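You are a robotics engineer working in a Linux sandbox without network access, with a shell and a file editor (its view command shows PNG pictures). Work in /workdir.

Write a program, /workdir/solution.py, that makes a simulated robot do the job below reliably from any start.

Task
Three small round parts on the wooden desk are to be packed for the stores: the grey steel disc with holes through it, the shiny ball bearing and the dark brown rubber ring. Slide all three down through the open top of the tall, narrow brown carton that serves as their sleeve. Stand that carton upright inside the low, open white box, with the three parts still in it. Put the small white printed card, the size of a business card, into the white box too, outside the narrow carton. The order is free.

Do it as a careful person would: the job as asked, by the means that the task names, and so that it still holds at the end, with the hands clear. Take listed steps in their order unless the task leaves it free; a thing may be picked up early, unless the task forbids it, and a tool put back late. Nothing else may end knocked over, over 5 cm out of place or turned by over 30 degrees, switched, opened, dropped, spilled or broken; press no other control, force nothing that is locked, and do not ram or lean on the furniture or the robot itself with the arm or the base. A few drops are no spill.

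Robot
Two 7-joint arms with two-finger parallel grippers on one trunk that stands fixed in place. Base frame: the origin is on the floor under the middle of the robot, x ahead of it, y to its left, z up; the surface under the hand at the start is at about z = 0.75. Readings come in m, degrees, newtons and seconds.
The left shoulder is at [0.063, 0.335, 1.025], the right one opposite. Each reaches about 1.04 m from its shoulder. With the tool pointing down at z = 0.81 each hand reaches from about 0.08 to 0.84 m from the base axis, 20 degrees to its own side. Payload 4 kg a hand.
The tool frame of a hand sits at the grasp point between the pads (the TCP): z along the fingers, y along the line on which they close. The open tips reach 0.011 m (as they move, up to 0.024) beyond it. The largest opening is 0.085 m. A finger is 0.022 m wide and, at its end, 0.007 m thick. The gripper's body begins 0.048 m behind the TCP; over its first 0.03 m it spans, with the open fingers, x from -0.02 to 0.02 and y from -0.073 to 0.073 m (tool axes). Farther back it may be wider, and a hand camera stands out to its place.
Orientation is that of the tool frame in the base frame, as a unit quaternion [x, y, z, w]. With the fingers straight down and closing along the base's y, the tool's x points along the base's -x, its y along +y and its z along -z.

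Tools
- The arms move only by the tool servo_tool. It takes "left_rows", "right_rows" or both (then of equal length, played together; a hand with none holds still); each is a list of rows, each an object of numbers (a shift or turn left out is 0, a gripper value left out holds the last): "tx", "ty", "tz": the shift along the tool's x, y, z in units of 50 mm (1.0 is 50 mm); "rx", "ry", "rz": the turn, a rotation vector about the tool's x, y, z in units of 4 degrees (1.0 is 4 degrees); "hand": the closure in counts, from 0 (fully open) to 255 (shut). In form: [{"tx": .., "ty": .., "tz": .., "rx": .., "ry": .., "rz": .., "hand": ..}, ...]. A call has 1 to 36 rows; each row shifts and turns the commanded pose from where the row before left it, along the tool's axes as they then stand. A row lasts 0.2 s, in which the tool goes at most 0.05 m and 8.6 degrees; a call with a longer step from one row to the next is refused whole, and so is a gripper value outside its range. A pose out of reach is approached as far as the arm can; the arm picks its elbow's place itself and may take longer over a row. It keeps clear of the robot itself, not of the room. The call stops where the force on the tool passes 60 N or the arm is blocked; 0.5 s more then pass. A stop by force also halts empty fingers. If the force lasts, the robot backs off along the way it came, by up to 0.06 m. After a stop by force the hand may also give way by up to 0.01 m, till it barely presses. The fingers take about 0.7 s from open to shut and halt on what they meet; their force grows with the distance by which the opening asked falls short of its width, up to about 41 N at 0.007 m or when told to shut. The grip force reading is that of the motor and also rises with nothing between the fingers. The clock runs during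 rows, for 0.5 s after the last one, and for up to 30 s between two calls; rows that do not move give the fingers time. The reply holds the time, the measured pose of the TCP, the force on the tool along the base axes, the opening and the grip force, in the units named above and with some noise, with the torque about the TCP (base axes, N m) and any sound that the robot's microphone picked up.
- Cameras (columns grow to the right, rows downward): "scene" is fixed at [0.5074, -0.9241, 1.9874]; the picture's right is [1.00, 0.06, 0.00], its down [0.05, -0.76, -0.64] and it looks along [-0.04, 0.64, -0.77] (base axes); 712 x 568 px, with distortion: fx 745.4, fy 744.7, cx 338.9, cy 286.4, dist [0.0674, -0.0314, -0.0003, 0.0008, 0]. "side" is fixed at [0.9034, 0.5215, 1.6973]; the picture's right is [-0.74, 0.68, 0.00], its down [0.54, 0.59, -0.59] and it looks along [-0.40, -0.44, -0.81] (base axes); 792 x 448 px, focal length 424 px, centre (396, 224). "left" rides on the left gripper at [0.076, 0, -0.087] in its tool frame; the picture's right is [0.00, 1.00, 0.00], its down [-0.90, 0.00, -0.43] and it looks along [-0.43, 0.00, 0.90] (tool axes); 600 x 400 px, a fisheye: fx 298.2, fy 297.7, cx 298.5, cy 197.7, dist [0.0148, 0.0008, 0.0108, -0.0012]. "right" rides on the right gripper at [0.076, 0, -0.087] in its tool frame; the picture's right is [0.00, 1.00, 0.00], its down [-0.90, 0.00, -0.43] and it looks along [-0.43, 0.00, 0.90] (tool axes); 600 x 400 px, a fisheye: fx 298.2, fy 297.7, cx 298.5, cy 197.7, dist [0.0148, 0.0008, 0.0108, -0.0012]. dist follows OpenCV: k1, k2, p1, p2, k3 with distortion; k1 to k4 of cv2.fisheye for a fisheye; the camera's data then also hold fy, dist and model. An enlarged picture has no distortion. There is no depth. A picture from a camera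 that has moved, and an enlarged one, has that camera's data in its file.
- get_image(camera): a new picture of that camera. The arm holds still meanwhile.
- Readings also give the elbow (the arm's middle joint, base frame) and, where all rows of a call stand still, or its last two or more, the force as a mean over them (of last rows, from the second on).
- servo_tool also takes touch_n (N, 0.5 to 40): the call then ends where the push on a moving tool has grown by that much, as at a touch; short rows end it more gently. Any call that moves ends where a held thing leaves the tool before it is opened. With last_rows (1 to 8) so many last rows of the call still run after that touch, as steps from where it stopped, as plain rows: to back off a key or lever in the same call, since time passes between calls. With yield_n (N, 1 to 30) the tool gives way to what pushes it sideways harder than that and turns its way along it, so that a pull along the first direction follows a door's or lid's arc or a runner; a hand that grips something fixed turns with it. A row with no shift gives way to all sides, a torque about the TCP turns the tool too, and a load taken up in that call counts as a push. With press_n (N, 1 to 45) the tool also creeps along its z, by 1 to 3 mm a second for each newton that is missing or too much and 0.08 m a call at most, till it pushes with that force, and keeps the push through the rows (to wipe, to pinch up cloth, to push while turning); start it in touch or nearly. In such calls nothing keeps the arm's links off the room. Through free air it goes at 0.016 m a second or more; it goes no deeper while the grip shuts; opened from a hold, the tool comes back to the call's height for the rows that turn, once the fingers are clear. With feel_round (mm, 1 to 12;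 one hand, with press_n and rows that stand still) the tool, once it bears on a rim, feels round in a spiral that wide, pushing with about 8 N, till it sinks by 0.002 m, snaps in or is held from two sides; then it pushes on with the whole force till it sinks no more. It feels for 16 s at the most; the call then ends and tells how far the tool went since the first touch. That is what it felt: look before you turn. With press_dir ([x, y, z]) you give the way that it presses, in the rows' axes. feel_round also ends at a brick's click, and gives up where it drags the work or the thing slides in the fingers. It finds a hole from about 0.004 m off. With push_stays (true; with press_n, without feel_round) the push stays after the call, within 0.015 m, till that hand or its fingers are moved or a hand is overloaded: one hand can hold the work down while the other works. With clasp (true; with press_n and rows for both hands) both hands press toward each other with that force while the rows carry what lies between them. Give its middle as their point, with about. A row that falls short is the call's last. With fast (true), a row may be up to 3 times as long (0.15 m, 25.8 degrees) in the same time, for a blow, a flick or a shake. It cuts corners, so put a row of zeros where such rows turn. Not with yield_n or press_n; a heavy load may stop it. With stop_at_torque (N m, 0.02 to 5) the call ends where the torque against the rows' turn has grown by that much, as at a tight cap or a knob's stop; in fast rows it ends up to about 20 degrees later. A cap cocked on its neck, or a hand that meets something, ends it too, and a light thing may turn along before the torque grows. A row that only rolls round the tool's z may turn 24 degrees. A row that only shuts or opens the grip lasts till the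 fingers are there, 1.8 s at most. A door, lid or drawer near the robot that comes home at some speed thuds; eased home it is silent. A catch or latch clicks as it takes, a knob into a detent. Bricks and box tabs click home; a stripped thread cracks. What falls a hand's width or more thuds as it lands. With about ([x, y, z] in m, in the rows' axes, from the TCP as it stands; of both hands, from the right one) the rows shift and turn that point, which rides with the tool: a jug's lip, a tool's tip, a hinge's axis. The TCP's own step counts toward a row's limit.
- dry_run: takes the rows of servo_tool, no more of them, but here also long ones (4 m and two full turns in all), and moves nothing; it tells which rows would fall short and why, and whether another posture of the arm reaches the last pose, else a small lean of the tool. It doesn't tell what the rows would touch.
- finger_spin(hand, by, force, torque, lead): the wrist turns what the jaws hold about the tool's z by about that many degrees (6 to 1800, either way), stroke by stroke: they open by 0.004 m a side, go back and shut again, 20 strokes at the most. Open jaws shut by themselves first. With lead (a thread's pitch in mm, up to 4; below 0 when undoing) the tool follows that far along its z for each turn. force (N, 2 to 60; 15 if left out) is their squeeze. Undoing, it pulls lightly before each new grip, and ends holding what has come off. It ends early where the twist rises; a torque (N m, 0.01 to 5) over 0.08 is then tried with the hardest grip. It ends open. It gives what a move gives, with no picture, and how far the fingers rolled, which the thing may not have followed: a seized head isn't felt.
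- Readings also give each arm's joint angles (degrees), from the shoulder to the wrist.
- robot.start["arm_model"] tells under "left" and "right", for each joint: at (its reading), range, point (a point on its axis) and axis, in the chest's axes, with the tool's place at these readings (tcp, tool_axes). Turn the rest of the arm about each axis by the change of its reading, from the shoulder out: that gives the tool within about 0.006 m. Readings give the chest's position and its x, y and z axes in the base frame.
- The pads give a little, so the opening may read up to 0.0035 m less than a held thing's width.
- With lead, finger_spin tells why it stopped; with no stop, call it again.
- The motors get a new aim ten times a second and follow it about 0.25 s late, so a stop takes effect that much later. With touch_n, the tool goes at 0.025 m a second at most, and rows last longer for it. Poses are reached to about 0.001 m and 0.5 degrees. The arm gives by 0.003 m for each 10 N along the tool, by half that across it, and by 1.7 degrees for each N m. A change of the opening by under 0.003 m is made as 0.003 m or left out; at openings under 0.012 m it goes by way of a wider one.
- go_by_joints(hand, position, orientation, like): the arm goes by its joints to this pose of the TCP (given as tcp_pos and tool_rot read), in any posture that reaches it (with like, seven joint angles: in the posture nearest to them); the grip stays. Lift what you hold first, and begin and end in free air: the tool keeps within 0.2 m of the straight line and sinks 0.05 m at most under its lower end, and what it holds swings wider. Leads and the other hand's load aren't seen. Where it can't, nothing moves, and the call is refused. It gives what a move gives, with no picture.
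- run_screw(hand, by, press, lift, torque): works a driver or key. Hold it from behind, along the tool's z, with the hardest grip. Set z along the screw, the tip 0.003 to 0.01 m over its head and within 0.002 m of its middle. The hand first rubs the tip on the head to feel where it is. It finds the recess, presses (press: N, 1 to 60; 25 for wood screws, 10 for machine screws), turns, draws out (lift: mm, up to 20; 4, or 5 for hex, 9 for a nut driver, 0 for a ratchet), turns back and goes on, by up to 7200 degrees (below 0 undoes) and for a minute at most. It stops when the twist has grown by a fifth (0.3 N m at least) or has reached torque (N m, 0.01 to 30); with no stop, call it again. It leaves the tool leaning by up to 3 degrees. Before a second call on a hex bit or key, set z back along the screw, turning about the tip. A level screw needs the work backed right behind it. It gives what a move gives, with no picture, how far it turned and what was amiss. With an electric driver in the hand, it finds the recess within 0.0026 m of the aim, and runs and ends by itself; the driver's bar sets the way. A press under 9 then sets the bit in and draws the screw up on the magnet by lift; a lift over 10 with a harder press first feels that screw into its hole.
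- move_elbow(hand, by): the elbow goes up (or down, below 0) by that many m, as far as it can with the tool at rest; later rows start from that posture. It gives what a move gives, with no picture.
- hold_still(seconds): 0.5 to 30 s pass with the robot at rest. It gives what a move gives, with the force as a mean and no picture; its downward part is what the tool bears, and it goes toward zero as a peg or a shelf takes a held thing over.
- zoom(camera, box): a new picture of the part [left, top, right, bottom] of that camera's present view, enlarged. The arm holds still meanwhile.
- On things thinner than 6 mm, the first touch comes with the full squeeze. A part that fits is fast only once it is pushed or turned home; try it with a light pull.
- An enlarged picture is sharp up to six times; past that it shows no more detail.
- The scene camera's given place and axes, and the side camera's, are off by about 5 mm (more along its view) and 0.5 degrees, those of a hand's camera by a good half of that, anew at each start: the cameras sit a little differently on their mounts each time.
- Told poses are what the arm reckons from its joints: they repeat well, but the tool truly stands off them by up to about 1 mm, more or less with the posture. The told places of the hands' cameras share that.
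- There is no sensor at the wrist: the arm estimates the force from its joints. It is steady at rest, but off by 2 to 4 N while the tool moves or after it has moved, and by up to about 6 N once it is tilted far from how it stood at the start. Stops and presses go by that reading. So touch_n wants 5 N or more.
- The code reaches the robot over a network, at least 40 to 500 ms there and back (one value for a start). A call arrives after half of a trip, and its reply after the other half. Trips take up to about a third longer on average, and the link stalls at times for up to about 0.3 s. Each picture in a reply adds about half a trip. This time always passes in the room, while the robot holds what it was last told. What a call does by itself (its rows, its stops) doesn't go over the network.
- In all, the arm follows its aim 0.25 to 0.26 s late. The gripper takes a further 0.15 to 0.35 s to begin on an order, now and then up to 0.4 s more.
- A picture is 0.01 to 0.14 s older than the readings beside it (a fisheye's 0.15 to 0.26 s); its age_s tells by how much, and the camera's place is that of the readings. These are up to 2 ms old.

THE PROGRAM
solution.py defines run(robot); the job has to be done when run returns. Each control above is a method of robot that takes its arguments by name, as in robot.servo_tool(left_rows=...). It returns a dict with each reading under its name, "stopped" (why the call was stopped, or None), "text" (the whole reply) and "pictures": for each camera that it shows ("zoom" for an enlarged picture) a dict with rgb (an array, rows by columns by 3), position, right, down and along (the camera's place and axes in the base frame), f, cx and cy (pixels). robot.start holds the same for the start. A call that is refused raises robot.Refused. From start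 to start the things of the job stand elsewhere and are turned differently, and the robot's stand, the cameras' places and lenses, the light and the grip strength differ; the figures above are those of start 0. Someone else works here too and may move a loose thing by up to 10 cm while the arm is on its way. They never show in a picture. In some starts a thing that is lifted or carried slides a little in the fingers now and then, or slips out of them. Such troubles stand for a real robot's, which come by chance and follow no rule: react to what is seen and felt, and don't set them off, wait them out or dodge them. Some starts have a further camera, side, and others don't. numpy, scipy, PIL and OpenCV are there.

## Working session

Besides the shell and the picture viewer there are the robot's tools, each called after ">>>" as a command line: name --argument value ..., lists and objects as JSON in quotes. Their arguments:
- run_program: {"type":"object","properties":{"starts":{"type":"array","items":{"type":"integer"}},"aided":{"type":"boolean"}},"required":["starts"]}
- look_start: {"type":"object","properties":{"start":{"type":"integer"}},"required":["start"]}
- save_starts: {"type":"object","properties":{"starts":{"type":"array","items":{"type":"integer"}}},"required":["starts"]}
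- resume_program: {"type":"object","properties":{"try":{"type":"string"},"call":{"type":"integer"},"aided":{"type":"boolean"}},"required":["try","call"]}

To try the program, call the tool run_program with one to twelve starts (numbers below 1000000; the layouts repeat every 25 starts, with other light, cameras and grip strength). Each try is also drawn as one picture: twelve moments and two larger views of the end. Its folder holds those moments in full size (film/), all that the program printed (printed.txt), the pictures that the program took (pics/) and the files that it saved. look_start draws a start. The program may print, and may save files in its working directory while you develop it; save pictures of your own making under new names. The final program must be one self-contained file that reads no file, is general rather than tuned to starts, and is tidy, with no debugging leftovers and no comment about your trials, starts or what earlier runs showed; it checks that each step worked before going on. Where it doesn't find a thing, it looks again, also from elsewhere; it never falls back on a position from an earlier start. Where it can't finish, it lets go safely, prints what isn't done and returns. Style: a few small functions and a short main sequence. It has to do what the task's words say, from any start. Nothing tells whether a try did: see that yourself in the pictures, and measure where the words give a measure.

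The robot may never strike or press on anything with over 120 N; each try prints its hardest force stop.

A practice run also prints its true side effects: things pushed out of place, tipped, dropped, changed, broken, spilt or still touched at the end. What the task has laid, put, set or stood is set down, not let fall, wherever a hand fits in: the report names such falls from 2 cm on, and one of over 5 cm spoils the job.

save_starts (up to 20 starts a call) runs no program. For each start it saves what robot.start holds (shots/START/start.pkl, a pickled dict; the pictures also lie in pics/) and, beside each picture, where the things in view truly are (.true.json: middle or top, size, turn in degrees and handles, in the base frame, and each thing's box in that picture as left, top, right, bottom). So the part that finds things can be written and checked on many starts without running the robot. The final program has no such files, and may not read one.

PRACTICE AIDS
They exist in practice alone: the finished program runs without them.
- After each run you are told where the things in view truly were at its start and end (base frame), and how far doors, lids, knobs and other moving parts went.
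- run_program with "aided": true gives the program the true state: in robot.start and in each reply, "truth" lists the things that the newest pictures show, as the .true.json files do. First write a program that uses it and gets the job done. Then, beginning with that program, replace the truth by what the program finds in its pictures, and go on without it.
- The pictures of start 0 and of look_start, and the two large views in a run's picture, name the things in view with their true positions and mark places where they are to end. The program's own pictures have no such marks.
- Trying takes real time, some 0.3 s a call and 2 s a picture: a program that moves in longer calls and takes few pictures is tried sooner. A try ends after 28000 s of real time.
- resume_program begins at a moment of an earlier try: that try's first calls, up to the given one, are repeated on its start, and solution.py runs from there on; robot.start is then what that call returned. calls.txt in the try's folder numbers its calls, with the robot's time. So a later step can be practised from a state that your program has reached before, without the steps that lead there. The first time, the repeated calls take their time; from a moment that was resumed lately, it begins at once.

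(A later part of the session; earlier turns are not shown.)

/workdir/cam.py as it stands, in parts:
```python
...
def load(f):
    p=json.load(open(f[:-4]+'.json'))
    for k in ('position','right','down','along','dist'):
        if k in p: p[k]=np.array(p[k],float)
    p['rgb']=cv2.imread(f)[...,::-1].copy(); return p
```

View /workdir/runs/042_start5013/film.png

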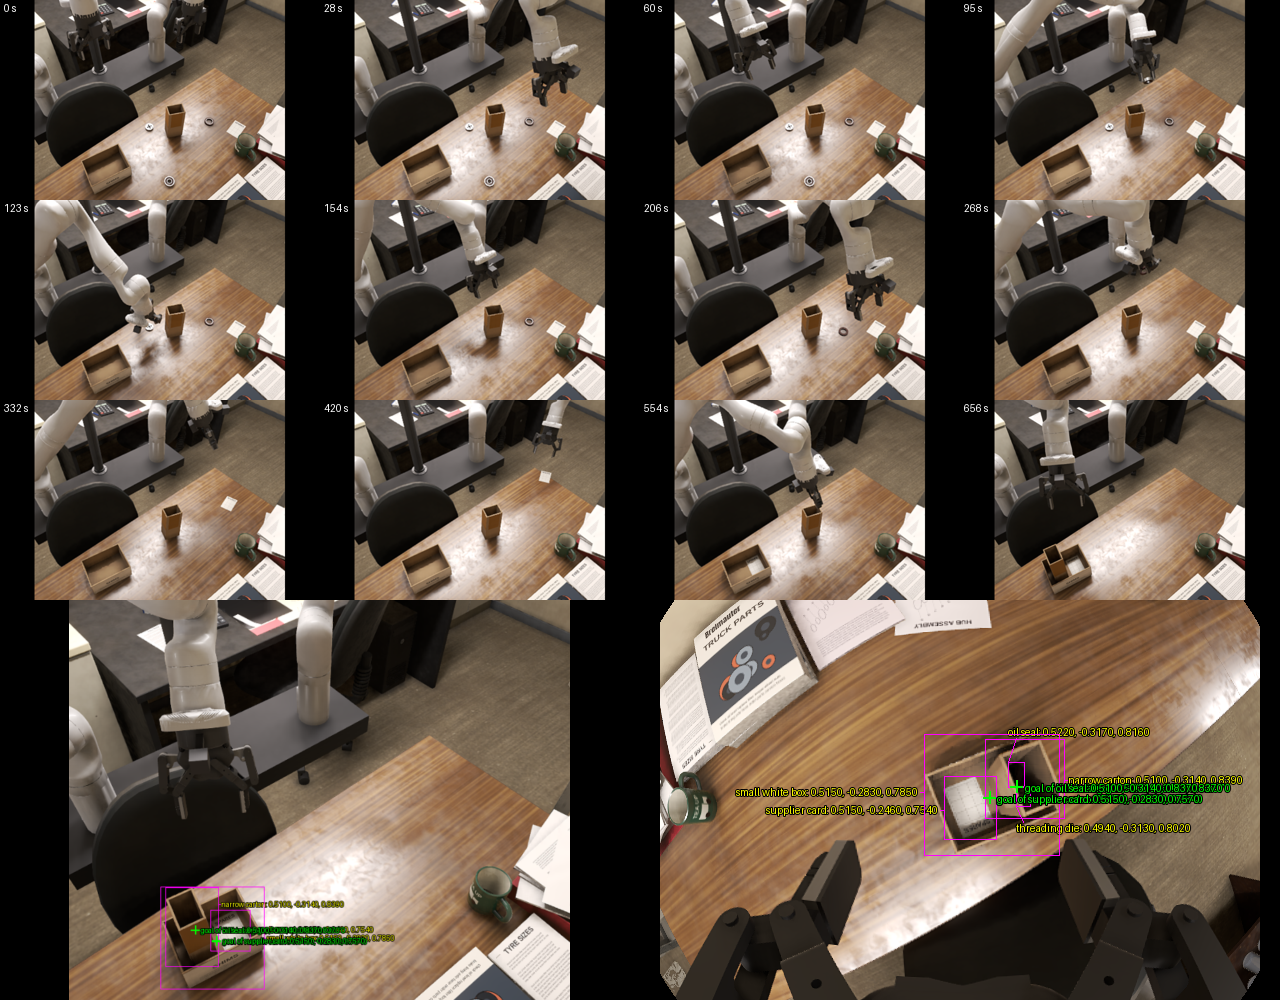

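>>> run_program --starts '[6000,6001,6002,6003,6004,6005,6006,6007,6008,6009,6010,6011]'

```text
start 6000: the program ran to its end; ended at 622 s after 277 calls; force stops 0; side effects: none; picture: runs/043_start6000/film.png
truly, at the start (base frame, m): threading die middle [0.407, 0.264, 0.757], turned -137.0 degrees; narrow carton middle [0.61, 0.223, 0.835], turned -179.0 degrees; ball bearing middle [0.589, -0.038, 0.756], turned -138.0 degrees; oil seal middle [0.465, 0.139, 0.754], turned -143.0 degrees; small white box top [0.611, -0.322, 0.754], turned -116.0 degrees; supplier card middle [0.695, 0.33, 0.75], turned 9.0 degrees; small white box middle [0.611, -0.322, 0.785], turned -116.0 degrees
truly, at the end (base frame, m): threading die middle [0.579, -0.315, 0.776], turned -109.0 degrees; narrow carton middle [0.58, -0.309, 0.839], turned 154.0 degrees; ball bearing middle [0.563, -0.312, 0.777], turned -117.0 degrees; oil seal middle [0.587, -0.294, 0.8], turned -175.0 degrees; small white box top [0.611, -0.322, 0.754], turned -116.0 degrees; supplier card middle [0.639, -0.345, 0.754], turned -25.0 degrees; small white box middle [0.611, -0.322, 0.785], turned -116.0 degrees
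truly, parts that move: desk chair seat turns from -170 (shut) to 170 (open) degrees: -0 at the start, -0 to -0 on the way, -0 at the end; far pedestal top drawer slides from 0 (shut) to 400 (open) mm: 20 at the start, 20 to 20 on the way, 20 at the end
Done.

start 6001: the program ran to its end; ended at 610 s after 280 calls; force stops 0; side effects: none; picture: runs/043_start6001/film.png
truly, at the start (base frame, m): threading die middle [0.586, 0.064, 0.757], turned -35.0 degrees; narrow carton middle [0.723, 0.124, 0.835], turned 148.0 degrees; ball bearing middle [0.542, -0.017, 0.756], turned -112.0 degrees; oil seal middle [0.765, 0.044, 0.754], turned 172.0 degrees; small white box top [0.694, -0.107, 0.754], turned -122.0 degrees; supplier card middle [0.744, 0.322, 0.75], turned 13.0 degrees; small white box middle [0.694, -0.107, 0.785], turned -122.0 degrees
truly, at the end (base frame, m): threading die middle [0.66, -0.079, 0.777], turned -135.0 degrees; narrow carton middle [0.664, -0.09, 0.839], turned 148.0 degrees; ball bearing middle [0.666, -0.098, 0.777], turned 44.0 degrees; oil seal middle [0.659, -0.099, 0.807], turned 67.0 degrees; small white box top [0.694, -0.107, 0.754], turned -122.0 degrees; supplier card middle [0.718, -0.133, 0.754], turned -32.0 degrees; small white box middle [0.694, -0.107, 0.785], turned -122.0 degrees
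truly, parts that move: far pedestal top drawer slides from 0 (shut) to 400 (open) mm: 20 at the start, 20 to 20 on the way, 20 at the end; desk chair seat turns from -170 (shut) to 170 (open) degrees: -0 at the start, -0 to -0 on the way, -0 at the end
Done.

start 6002: the program ran to its end; ended at 641 s after 327 calls; force stops 0; side effects: none; picture: runs/043_start6002/film.png
truly, at the start (base frame, m): threading die middle [0.57, 0.042, 0.757], turned 99.0 degrees; narrow carton middle [0.494, 0.173, 0.835], turned 85.0 degrees; ball bearing middle [0.48, 0.091, 0.756], turned -72.0 degrees; oil seal middle [0.637, -0.227, 0.754], turned -62.0 degrees; small white box top [0.494, -0.193, 0.754], turned 32.0 degrees; supplier card middle [0.765, 0.22, 0.75], turned 4.0 degrees; small white box middle [0.494, -0.193, 0.785], turned 32.0 degrees
truly, at the end (base frame, m): threading die middle [0.475, -0.181, 0.776], turned 31.0 degrees; narrow carton middle [0.477, -0.164, 0.839], turned -59.0 degrees; ball bearing middle [0.469, -0.161, 0.778], turned -130.0 degrees; oil seal middle [0.491, -0.17, 0.813], turned 47.0 degrees; small white box top [0.494, -0.193, 0.754], turned 32.0 degrees; supplier card middle [0.504, -0.225, 0.754], turned -58.0 degrees; small white box middle [0.494, -0.193, 0.785], turned 32.0 degrees
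truly, parts that move: far pedestal top drawer slides from 0 (shut) to 400 (open) mm: 20 at the start, 20 to 20 on the way, 20 at the end; desk chair seat turns from -170 (shut) to 170 (open) degrees: -0 at the start, -0 to -0 on the way, -0 at the end
Looking again: the carton is not in the left hand
Done.

start 6003: the program ran to its end; ended at 603 s after 299 calls; force stops 0; side effects: none; picture: runs/043_start6003/film.png
truly, at the start (base frame, m): threading die middle [0.816, 0.118, 0.757], turned -179.0 degrees; narrow carton middle [0.753, 0.079, 0.835], turned -160.0 degrees; ball bearing middle [0.665, -0.024, 0.756], turned 18.0 degrees; oil seal middle [0.775, 0.203, 0.754], turned -172.0 degrees; small white box top [0.674, -0.212, 0.754], turned -103.0 degrees; supplier card middle [0.782, 0.286, 0.75], turned 14.0 degrees; small white box middle [0.674, -0.212, 0.785], turned -103.0 degrees
truly, at the end (base frame, m): threading die middle [0.639, -0.211, 0.777], turned 18.0 degrees; narrow carton middle [0.642, -0.203, 0.839], turned 168.0 degrees; ball bearing middle [0.644, -0.195, 0.764], turned -125.0 degrees; oil seal middle [0.643, -0.2, 0.801], turned 21.0 degrees; small white box top [0.674, -0.212, 0.754], turned -103.0 degrees; supplier card middle [0.709, -0.228, 0.754], turned -13.0 degrees; small white box middle [0.674, -0.212, 0.785], turned -103.0 degrees
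truly, parts that move: desk chair seat turns from -170 (shut) to 170 (open) degrees: -0 at the start, -0 to -0 on the way, -0 at the end; far pedestal top drawer slides from 0 (shut) to 400 (open) mm: 20 at the start, 20 to 20 on the way, 20 at the end
Done.

start 6004: the program ran to its end; ended at 563 s after 265 calls; force stops 0; side effects: none; picture: runs/043_start6004/film.png
truly, at the start (base frame, m): threading die middle [0.644, 0.199, 0.757], turned -35.0 degrees; narrow carton middle [0.662, -0.068, 0.835], turned 176.0 degrees; ball bearing middle [0.432, 0.079, 0.756], turned 1.0 degrees; oil seal middle [0.497, -0.111, 0.754], turned -70.0 degrees; small white box top [0.632, -0.331, 0.754], turned 105.0 degrees; supplier card middle [0.725, 0.288, 0.75], turned 11.0 degrees; small white box middle [0.632, -0.331, 0.785], turned 105.0 degrees
truly, at the end (base frame, m): threading die middle [0.587, -0.338, 0.776], turned -75.0 degrees; narrow carton middle [0.601, -0.339, 0.839], turned -166.0 degrees; ball bearing middle [0.612, -0.344, 0.777], turned -76.0 degrees; oil seal middle [0.609, -0.347, 0.811], turned 83.0 degrees; small white box top [0.632, -0.331, 0.754], turned 105.0 degrees; supplier card middle [0.662, -0.312, 0.754], turned 15.0 degrees; small white box middle [0.632, -0.331, 0.785], turned 105.0 degrees
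truly, parts that move: far pedestal top drawer slides from 0 (shut) to 400 (open) mm: 20 at the start, 20 to 20 on the way, 20 at the end; desk chair seat turns from -170 (shut) to 170 (open) degrees: -0 at the start, -0 to -0 on the way, -0 at the end; far pedestal middle drawer slides from 0 (shut) to 400 (open) mm: 0 at the start, 0 to 0 on the way, 0 at the end
Done.

start 6005: the program ran to its end; ended at 548 s after 293 calls; force stops 0; side effects: none; picture: runs/043_start6005/film.png
truly, at the start (base frame, m): threading die middle [0.611, -0.206, 0.757], turned -133.0 degrees; narrow carton middle [0.718, -0.035, 0.835], turned -25.0 degrees; ball bearing middle [0.801, -0.1, 0.756], turned -159.0 degrees; oil seal middle [0.615, -0.065, 0.754], turned -75.0 degrees; small white box top [0.598, -0.346, 0.754], turned 154.0 degrees; supplier card middle [0.79, 0.09, 0.75], turned 5.0 degrees; small white box middle [0.598, -0.346, 0.785], turned 154.0 degrees
truly, at the end (base frame, m): threading die middle [0.595, -0.38, 0.776], turned 0.0 degrees; narrow carton middle [0.584, -0.376, 0.839], turned -116.0 degrees; ball bearing middle [0.579, -0.361, 0.807], turned -34.0 degrees; oil seal middle [0.59, -0.385, 0.838], turned -44.0 degrees; small white box top [0.598, -0.346, 0.754], turned 154.0 degrees; supplier card middle [0.604, -0.309, 0.754], turned 65.0 degrees; small white box middle [0.598, -0.346, 0.785], turned 154.0 degrees
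truly, parts that move: desk chair seat turns from -170 (shut) to 170 (open) degrees: -0 at the start, -0 to -0 on the way, -0 at the end; far pedestal top drawer slides from 0 (shut) to 400 (open) mm: 20 at the start, 20 to 20 on the way, 20 at the end
Done.

start 6006: the program ran to its end; ended at 557 s after 272 calls; force stops 0; side effects: none; picture: runs/043_start6006/film.png
truly, at the start (base frame, m): threading die middle [0.674, -0.001, 0.757], turned 174.0 degrees; narrow carton middle [0.476, 0.035, 0.835], turned 61.0 degrees; ball bearing middle [0.784, -0.104, 0.756], turned 102.0 degrees; oil seal middle [0.553, -0.046, 0.754], turned 160.0 degrees; small white box top [0.565, -0.233, 0.754], turned 161.0 degrees; supplier card middle [0.78, 0.271, 0.75], turned 10.0 degrees; small white box middle [0.565, -0.233, 0.785], turned 161.0 degrees
truly, at the end (base frame, m): threading die middle [0.554, -0.248, 0.776], turned 160.0 degrees; narrow carton middle [0.554, -0.262, 0.839], turned 70.0 degrees; ball bearing middle [0.557, -0.271, 0.778], turned -1.0 degrees; oil seal middle [0.543, -0.259, 0.813], turned 149.0 degrees; small white box top [0.565, -0.233, 0.754], turned 161.0 degrees; supplier card middle [0.573, -0.197, 0.754], turned 71.0 degrees; small white box middle [0.565, -0.233, 0.785], turned 161.0 degrees
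truly, parts that move: far pedestal top drawer slides from 0 (shut) to 400 (open) mm: 20 at the start, 20 to 20 on the way, 20 at the end; desk chair seat turns from -170 (shut) to 170 (open) degrees: -0 at the start, -0 to -0 on the way, -0 at the end
Done.

start 6007: the program ran to its end; ended at 620 s after 279 calls; force stops 0; side effects: none; picture: runs/043_start6007/film.png
truly, at the start (base frame, m): threading die middle [0.432, -0.003, 0.757], turned 96.0 degrees; narrow carton middle [0.704, -0.058, 0.835], turned -83.0 degrees; ball bearing middle [0.511, 0.133, 0.756], turned -21.0 degrees; oil seal middle [0.673, -0.175, 0.754], turned -21.0 degrees; small white box top [0.493, -0.172, 0.754], turned 176.0 degrees; supplier card middle [0.67, 0.304, 0.75], turned 17.0 degrees; small white box middle [0.493, -0.172, 0.785], turned 176.0 degrees
truly, at the end (base frame, m): threading die middle [0.5, -0.219, 0.776], turned -4.0 degrees; narrow carton middle [0.489, -0.205, 0.839], turned -94.0 degrees; ball bearing middle [0.501, -0.191, 0.778], turned -4.0 degrees; oil seal middle [0.479, -0.199, 0.805], turned 70.0 degrees; small white box top [0.493, -0.172, 0.754], turned 176.0 degrees; supplier card middle [0.491, -0.135, 0.754], turned 86.0 degrees; small white box middle [0.493, -0.172, 0.785], turned 176.0 degrees
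truly, parts that move: far pedestal top drawer slides from 0 (shut) to 400 (open) mm: 20 at the start, 20 to 20 on the way, 20 at the end; desk chair seat turns from -170 (shut) to 170 (open) degrees: -0 at the start, -0 to -0 on the way, -0 at the end; far pedestal middle drawer slides from 0 (shut) to 400 (open) mm: 0 at the start, 0 to 0 on the way, 0 at the end
Done.

start 6008: the program ran to its end; ended at 562 s after 291 calls; force stops 0; side effects: none; picture: runs/043_start6008/film.png
truly, at the start (base frame, m): threading die middle [0.611, 0.264, 0.757], turned 140.0 degrees; narrow carton middle [0.395, 0.179, 0.835], turned 72.0 degrees; ball bearing middle [0.401, 0.039, 0.756], turned 135.0 degrees; oil seal middle [0.627, 0.143, 0.754], turned 106.0 degrees; small white box top [0.573, -0.053, 0.754], turned -40.0 degrees; supplier card middle [0.677, 0.344, 0.75], turned 16.0 degrees; small white box middle [0.573, -0.053, 0.785], turned -40.0 degrees
truly, at the end (base frame, m): threading die middle [0.545, -0.065, 0.777], turned 135.0 degrees; narrow carton middle [0.549, -0.078, 0.839], turned 49.0 degrees; ball bearing middle [0.561, -0.082, 0.807], turned 137.0 degrees; oil seal middle [0.54, -0.07, 0.829], turned 173.0 degrees; small white box top [0.573, -0.053, 0.754], turned -40.0 degrees; supplier card middle [0.59, -0.018, 0.754], turned 49.0 degrees; small white box middle [0.573, -0.053, 0.785], turned -40.0 degrees
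truly, parts that move: far pedestal top drawer slides from 0 (shut) to 400 (open) mm: 20 at the start, 20 to 20 on the way, 20 at the end; desk chair seat turns from -170 (shut) to 170 (open) degrees: -0 at the start, -0 to -0 on the way, -0 at the end
Done.

start 6009: the program ran to its end; ended at 607 s after 299 calls; force stops 0; side effects: none; picture: runs/043_start6009/film.png
truly, at the start (base frame, m): threading die middle [0.756, 0.03, 0.757], turned -125.0 degrees; narrow carton middle [0.677, -0.114, 0.835], turned -90.0 degrees; ball bearing middle [0.77, -0.103, 0.756], turned -56.0 degrees; oil seal middle [0.651, 0.194, 0.754], turned 169.0 degrees; small white box top [0.537, -0.135, 0.754], turned -162.0 degrees; supplier card middle [0.747, 0.276, 0.75], turned 15.0 degrees; small white box middle [0.537, -0.135, 0.785], turned -162.0 degrees
truly, at the end (base frame, m): threading die middle [0.551, -0.172, 0.777], turned -166.0 degrees; narrow carton middle [0.547, -0.166, 0.839], turned 108.0 degrees; ball bearing middle [0.533, -0.155, 0.777], turned 18.0 degrees; oil seal middle [0.557, -0.167, 0.809], turned 162.0 degrees; small white box top [0.537, -0.135, 0.754], turned -162.0 degrees; supplier card middle [0.518, -0.102, 0.754], turned 109.0 degrees; small white box middle [0.537, -0.135, 0.785], turned -162.0 degrees
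truly, parts that move: far pedestal top drawer slides from 0 (shut) to 400 (open) mm: 20 at the start, 20 to 20 on the way, 20 at the end; desk chair seat turns from -170 (shut) to 170 (open) degrees: -0 at the start, -0 to -0 on the way, -0 at the end
Done.

start 6010: the program ran to its end; ended at 563 s after 283 calls; force stops 0; side effects: none; picture: runs/043_start6010/film.png
truly, at the start (base frame, m): threading die middle [0.453, -0.075, 0.757], turned -11.0 degrees; narrow carton middle [0.538, -0.038, 0.835], turned -147.0 degrees; ball bearing middle [0.484, -0.202, 0.756], turned -50.0 degrees; oil seal middle [0.764, 0.001, 0.754], turned 138.0 degrees; small white box top [0.77, -0.17, 0.754], turned -151.0 degrees; supplier card middle [0.754, 0.213, 0.75], turned 9.0 degrees; small white box middle [0.77, -0.17, 0.785], turned -151.0 degrees
truly, at the end (base frame, m): threading die middle [0.765, -0.131, 0.777], turned -52.0 degrees; narrow carton middle [0.753, -0.139, 0.839], turned -62.0 degrees; ball bearing middle [0.745, -0.15, 0.777], turned 28.0 degrees; oil seal middle [0.761, -0.135, 0.805], turned 163.0 degrees; small white box top [0.77, -0.17, 0.754], turned -151.0 degrees; supplier card middle [0.78, -0.208, 0.754], turned -61.0 degrees; small white box middle [0.77, -0.17, 0.785], turned -151.0 degrees; parts catalogue middle [1.038, -0.111, 0.791], turned -94.0 degrees
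truly, parts that move: desk chair seat turns from -170 (shut) to 170 (open) degrees: -0 at the start, -0 to -0 on the way, -0 at the end; far pedestal top drawer slides from 0 (shut) to 400 (open) mm: 20 at the start, 20 to 20 on the way, 20 at the end
Done.

start 6011: the program ran to its end; ended at 565 s after 278 calls; force stops 0; side effects: none; picture: runs/043_start6011/film.png
truly, at the start (base frame, m): threading die middle [0.478, 0.031, 0.757], turned 156.0 degrees; narrow carton middle [0.492, -0.102, 0.835], turned 93.0 degrees; ball bearing middle [0.623, 0.105, 0.756], turned -33.0 degrees; oil seal middle [0.588, 0.015, 0.754], turned -12.0 degrees; small white box top [0.578, -0.253, 0.754], turned 121.0 degrees; supplier card middle [0.794, 0.168, 0.75], turned 3.0 degrees; small white box middle [0.578, -0.253, 0.785], turned 121.0 degrees
truly, at the end (base frame, m): threading die middle [0.559, -0.265, 0.776], turned 121.0 degrees; narrow carton middle [0.548, -0.27, 0.839], turned 32.0 degrees; ball bearing middle [0.551, -0.28, 0.778], turned 132.0 degrees; oil seal middle [0.549, -0.271, 0.809], turned 15.0 degrees; small white box top [0.578, -0.253, 0.754], turned 121.0 degrees; supplier card middle [0.606, -0.226, 0.754], turned 31.0 degrees; small white box middle [0.578, -0.253, 0.785], turned 121.0 degrees
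truly, parts that move: far pedestal top drawer slides from 0 (shut) to 400 (open) mm: 20 at the start, 20 to 20 on the way, 20 at the end; desk chair seat turns from -170 (shut) to 170 (open) degrees: -0 at the start, -0 to -0 on the way, -0 at the end
Done.
```

```bash
cd /workdir; cmp solution.py final_v5.py && echo same; grep -n -i -E "open\(|pickle|truth|debug|import " solution.py; wc -l solution.py; python3 - <<'E'
import json,glob
seen={}
for f in glob.glob('shots/10/**/*.true.json',recursive=True):
    d=json.load(open(f)); d=d if isinstance(d,list) else d.get('things',d)
    for t in d:
        if isinstance(t,dict): seen[t['name']]=(t.get('centre'),t.get('yaw'))
print(seen)
E
ls runs/043_start6010 runs/043_start6010/film; ls runs/043_start6010/pics/*.png | xargs -n1 basename | tr '\n' ' '
```

```text
same
2:from contextlib import suppress
3:from dataclasses import dataclass, replace
4:from itertools import product
6:import cv2
7:import numpy as np
8:from scipy import ndimage
9:from scipy.spatial.transform import Rotation
1394 solution.py
{'threading die': ([0.453, -0.075, 0.757], -11.0), 'narrow carton': ([0.538, -0.038, 0.835], -147.0), 'ball bearing': ([0.484, -0.202, 0.756], -50.0), 'oil seal': ([0.764, 0.001, 0.754], 138.0), 'small white box': ([0.77, -0.17, 0.785], -151.0), 'supplier card': ([0.754, 0.213, 0.75], 9.0)}
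runs/043_start6010:
calls.txt
film
film.png
pics
printed.txt
solution.py

runs/043_start6010/film:
00_0s.png
01_27s.png
02_70s.png
03_97s.png
04_121s.png
05_156s.png
06_196s.png
07_245s.png
08_306s.png
09_379s.png
10_467s.png
11_563s.png
000_left.png 000_right.png 000_scene.png 000_side.png 008_left.png 012_left.png 015_left.png 019_left.png 022_left.png 028_right.png 032_right.png 035_right.png 039_right.png 042_right.png 050_left.png 062_left.png 074_left.png 084_right.png 095_right.png 107_right.png 116_left.png 128_left.png 140_left.png 146_left.png 154_left.png 165_left.png 173_left.png 183_left.png 191_left.png 202_left.png 210_left.png 220_left.png 246_right.png 259_right.png 266_right.png 276_right.png 283_right.png 289_left.png 292_left.png 295_left.png 299_left.png 302_left.png 307_right.png 310_right.png 313_right.png 316_right.png 320_right.png 325_right.png 
```

View /workdir/runs/043_start6010/film.png

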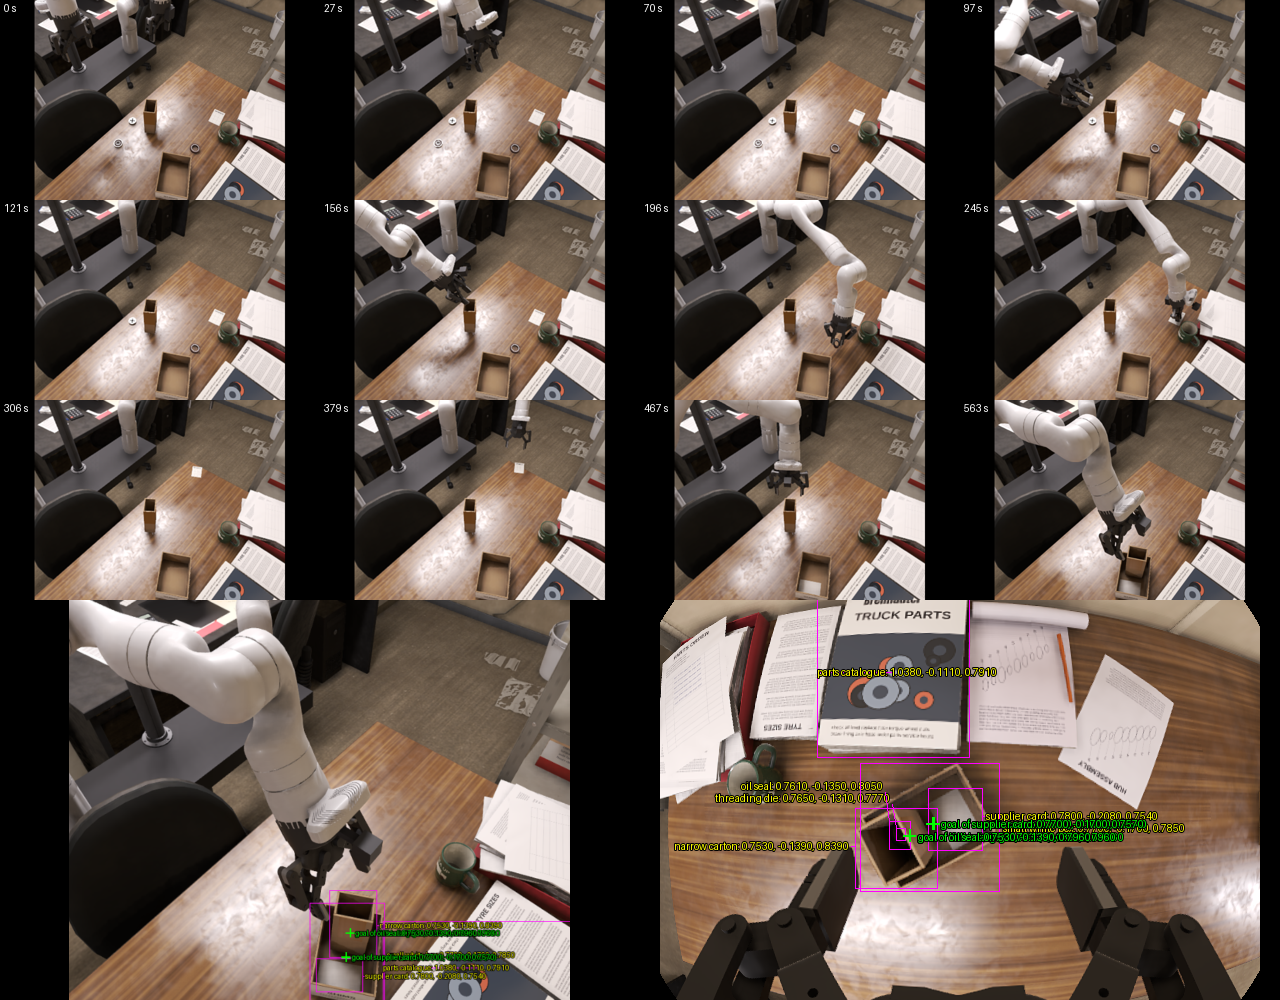

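View /workdir/runs/043_start6002/film.png

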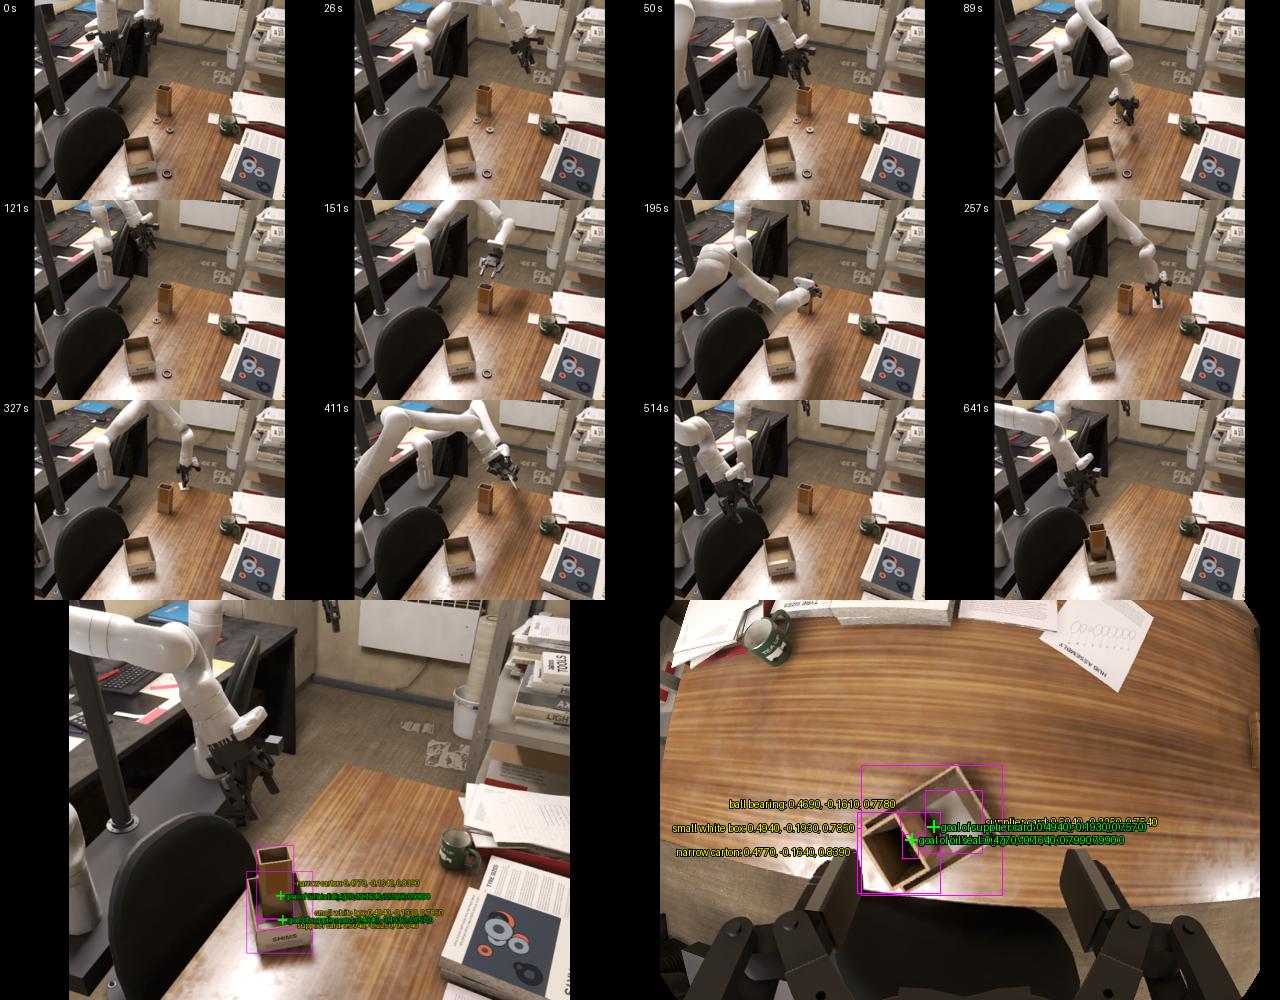

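```bash
cd /workdir; python3 - <<'E'
import cv2,numpy as np,glob
F=sorted(glob.glob('runs/043_start6010/film/*.png')); a=cv2.imread(F[0],0).astype(np.float32); h,w=a.shape; print(a.shape)
r=np.s_[int(.86*h):,int(.72*w):int(.92*w)]
print([np.round(cv2.phaseCorrelate(a[r].copy(),cv2.imread(f,0).astype(np.float32)[r].copy())[0],2).tolist() for f in F[1:]])
a,b=[cv2.imread(f'runs/043_start6010/pics/{n}_right.png',0).astype(np.float32) for n in ('035','313')]
cv2.imwrite('v/a.png',np.hstack([cv2.imread(f'runs/043_start6010/pics/{n}_right.png') for n in ('035','313')]))
r=np.s_[20:130,230:370]; print(cv2.phaseCorrelate(a[r].copy(),b[r].copy()))
E
grep -i -E "stop|thud|heard" runs/043_start6010/calls.txt | cut -c1-160 | head; head -3 runs/043_start6010/calls.txt | cut -c1-200
```

```text
(400, 640)
[[0.01, 0.07], [0.0, 0.07], [0.01, 0.07], [0.01, 0.08], [0.01, 0.07], [0.01, 0.07], [0.02, 0.07], [0.01, 0.07], [0.02, 0.07], [0.02, 0.07], [0.0, 0.01]]
((0.36630409782802076, -0.649073149136953), 0.15804183063683686)
1 7.1 s go_by_joints
2 14.4 s go_by_joints
3 16.9 s go_by_joints
```

View /workdir/v/a.png

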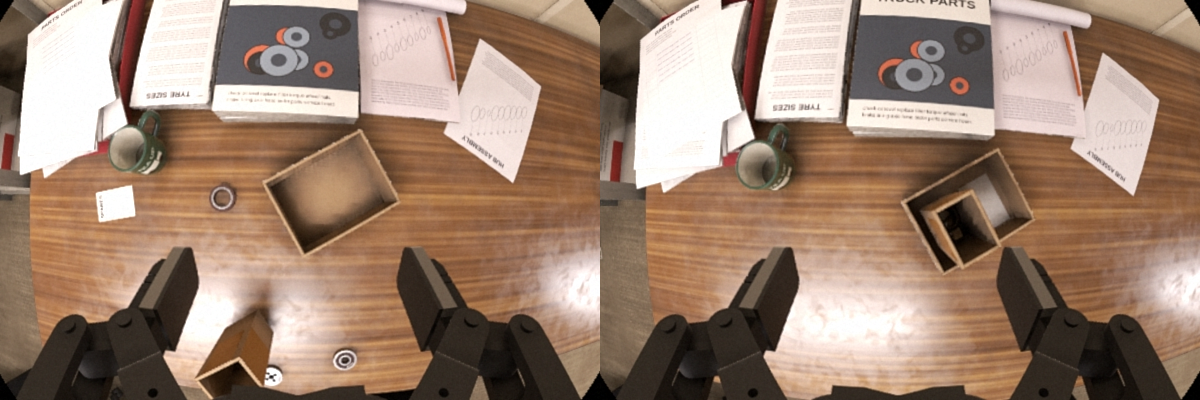

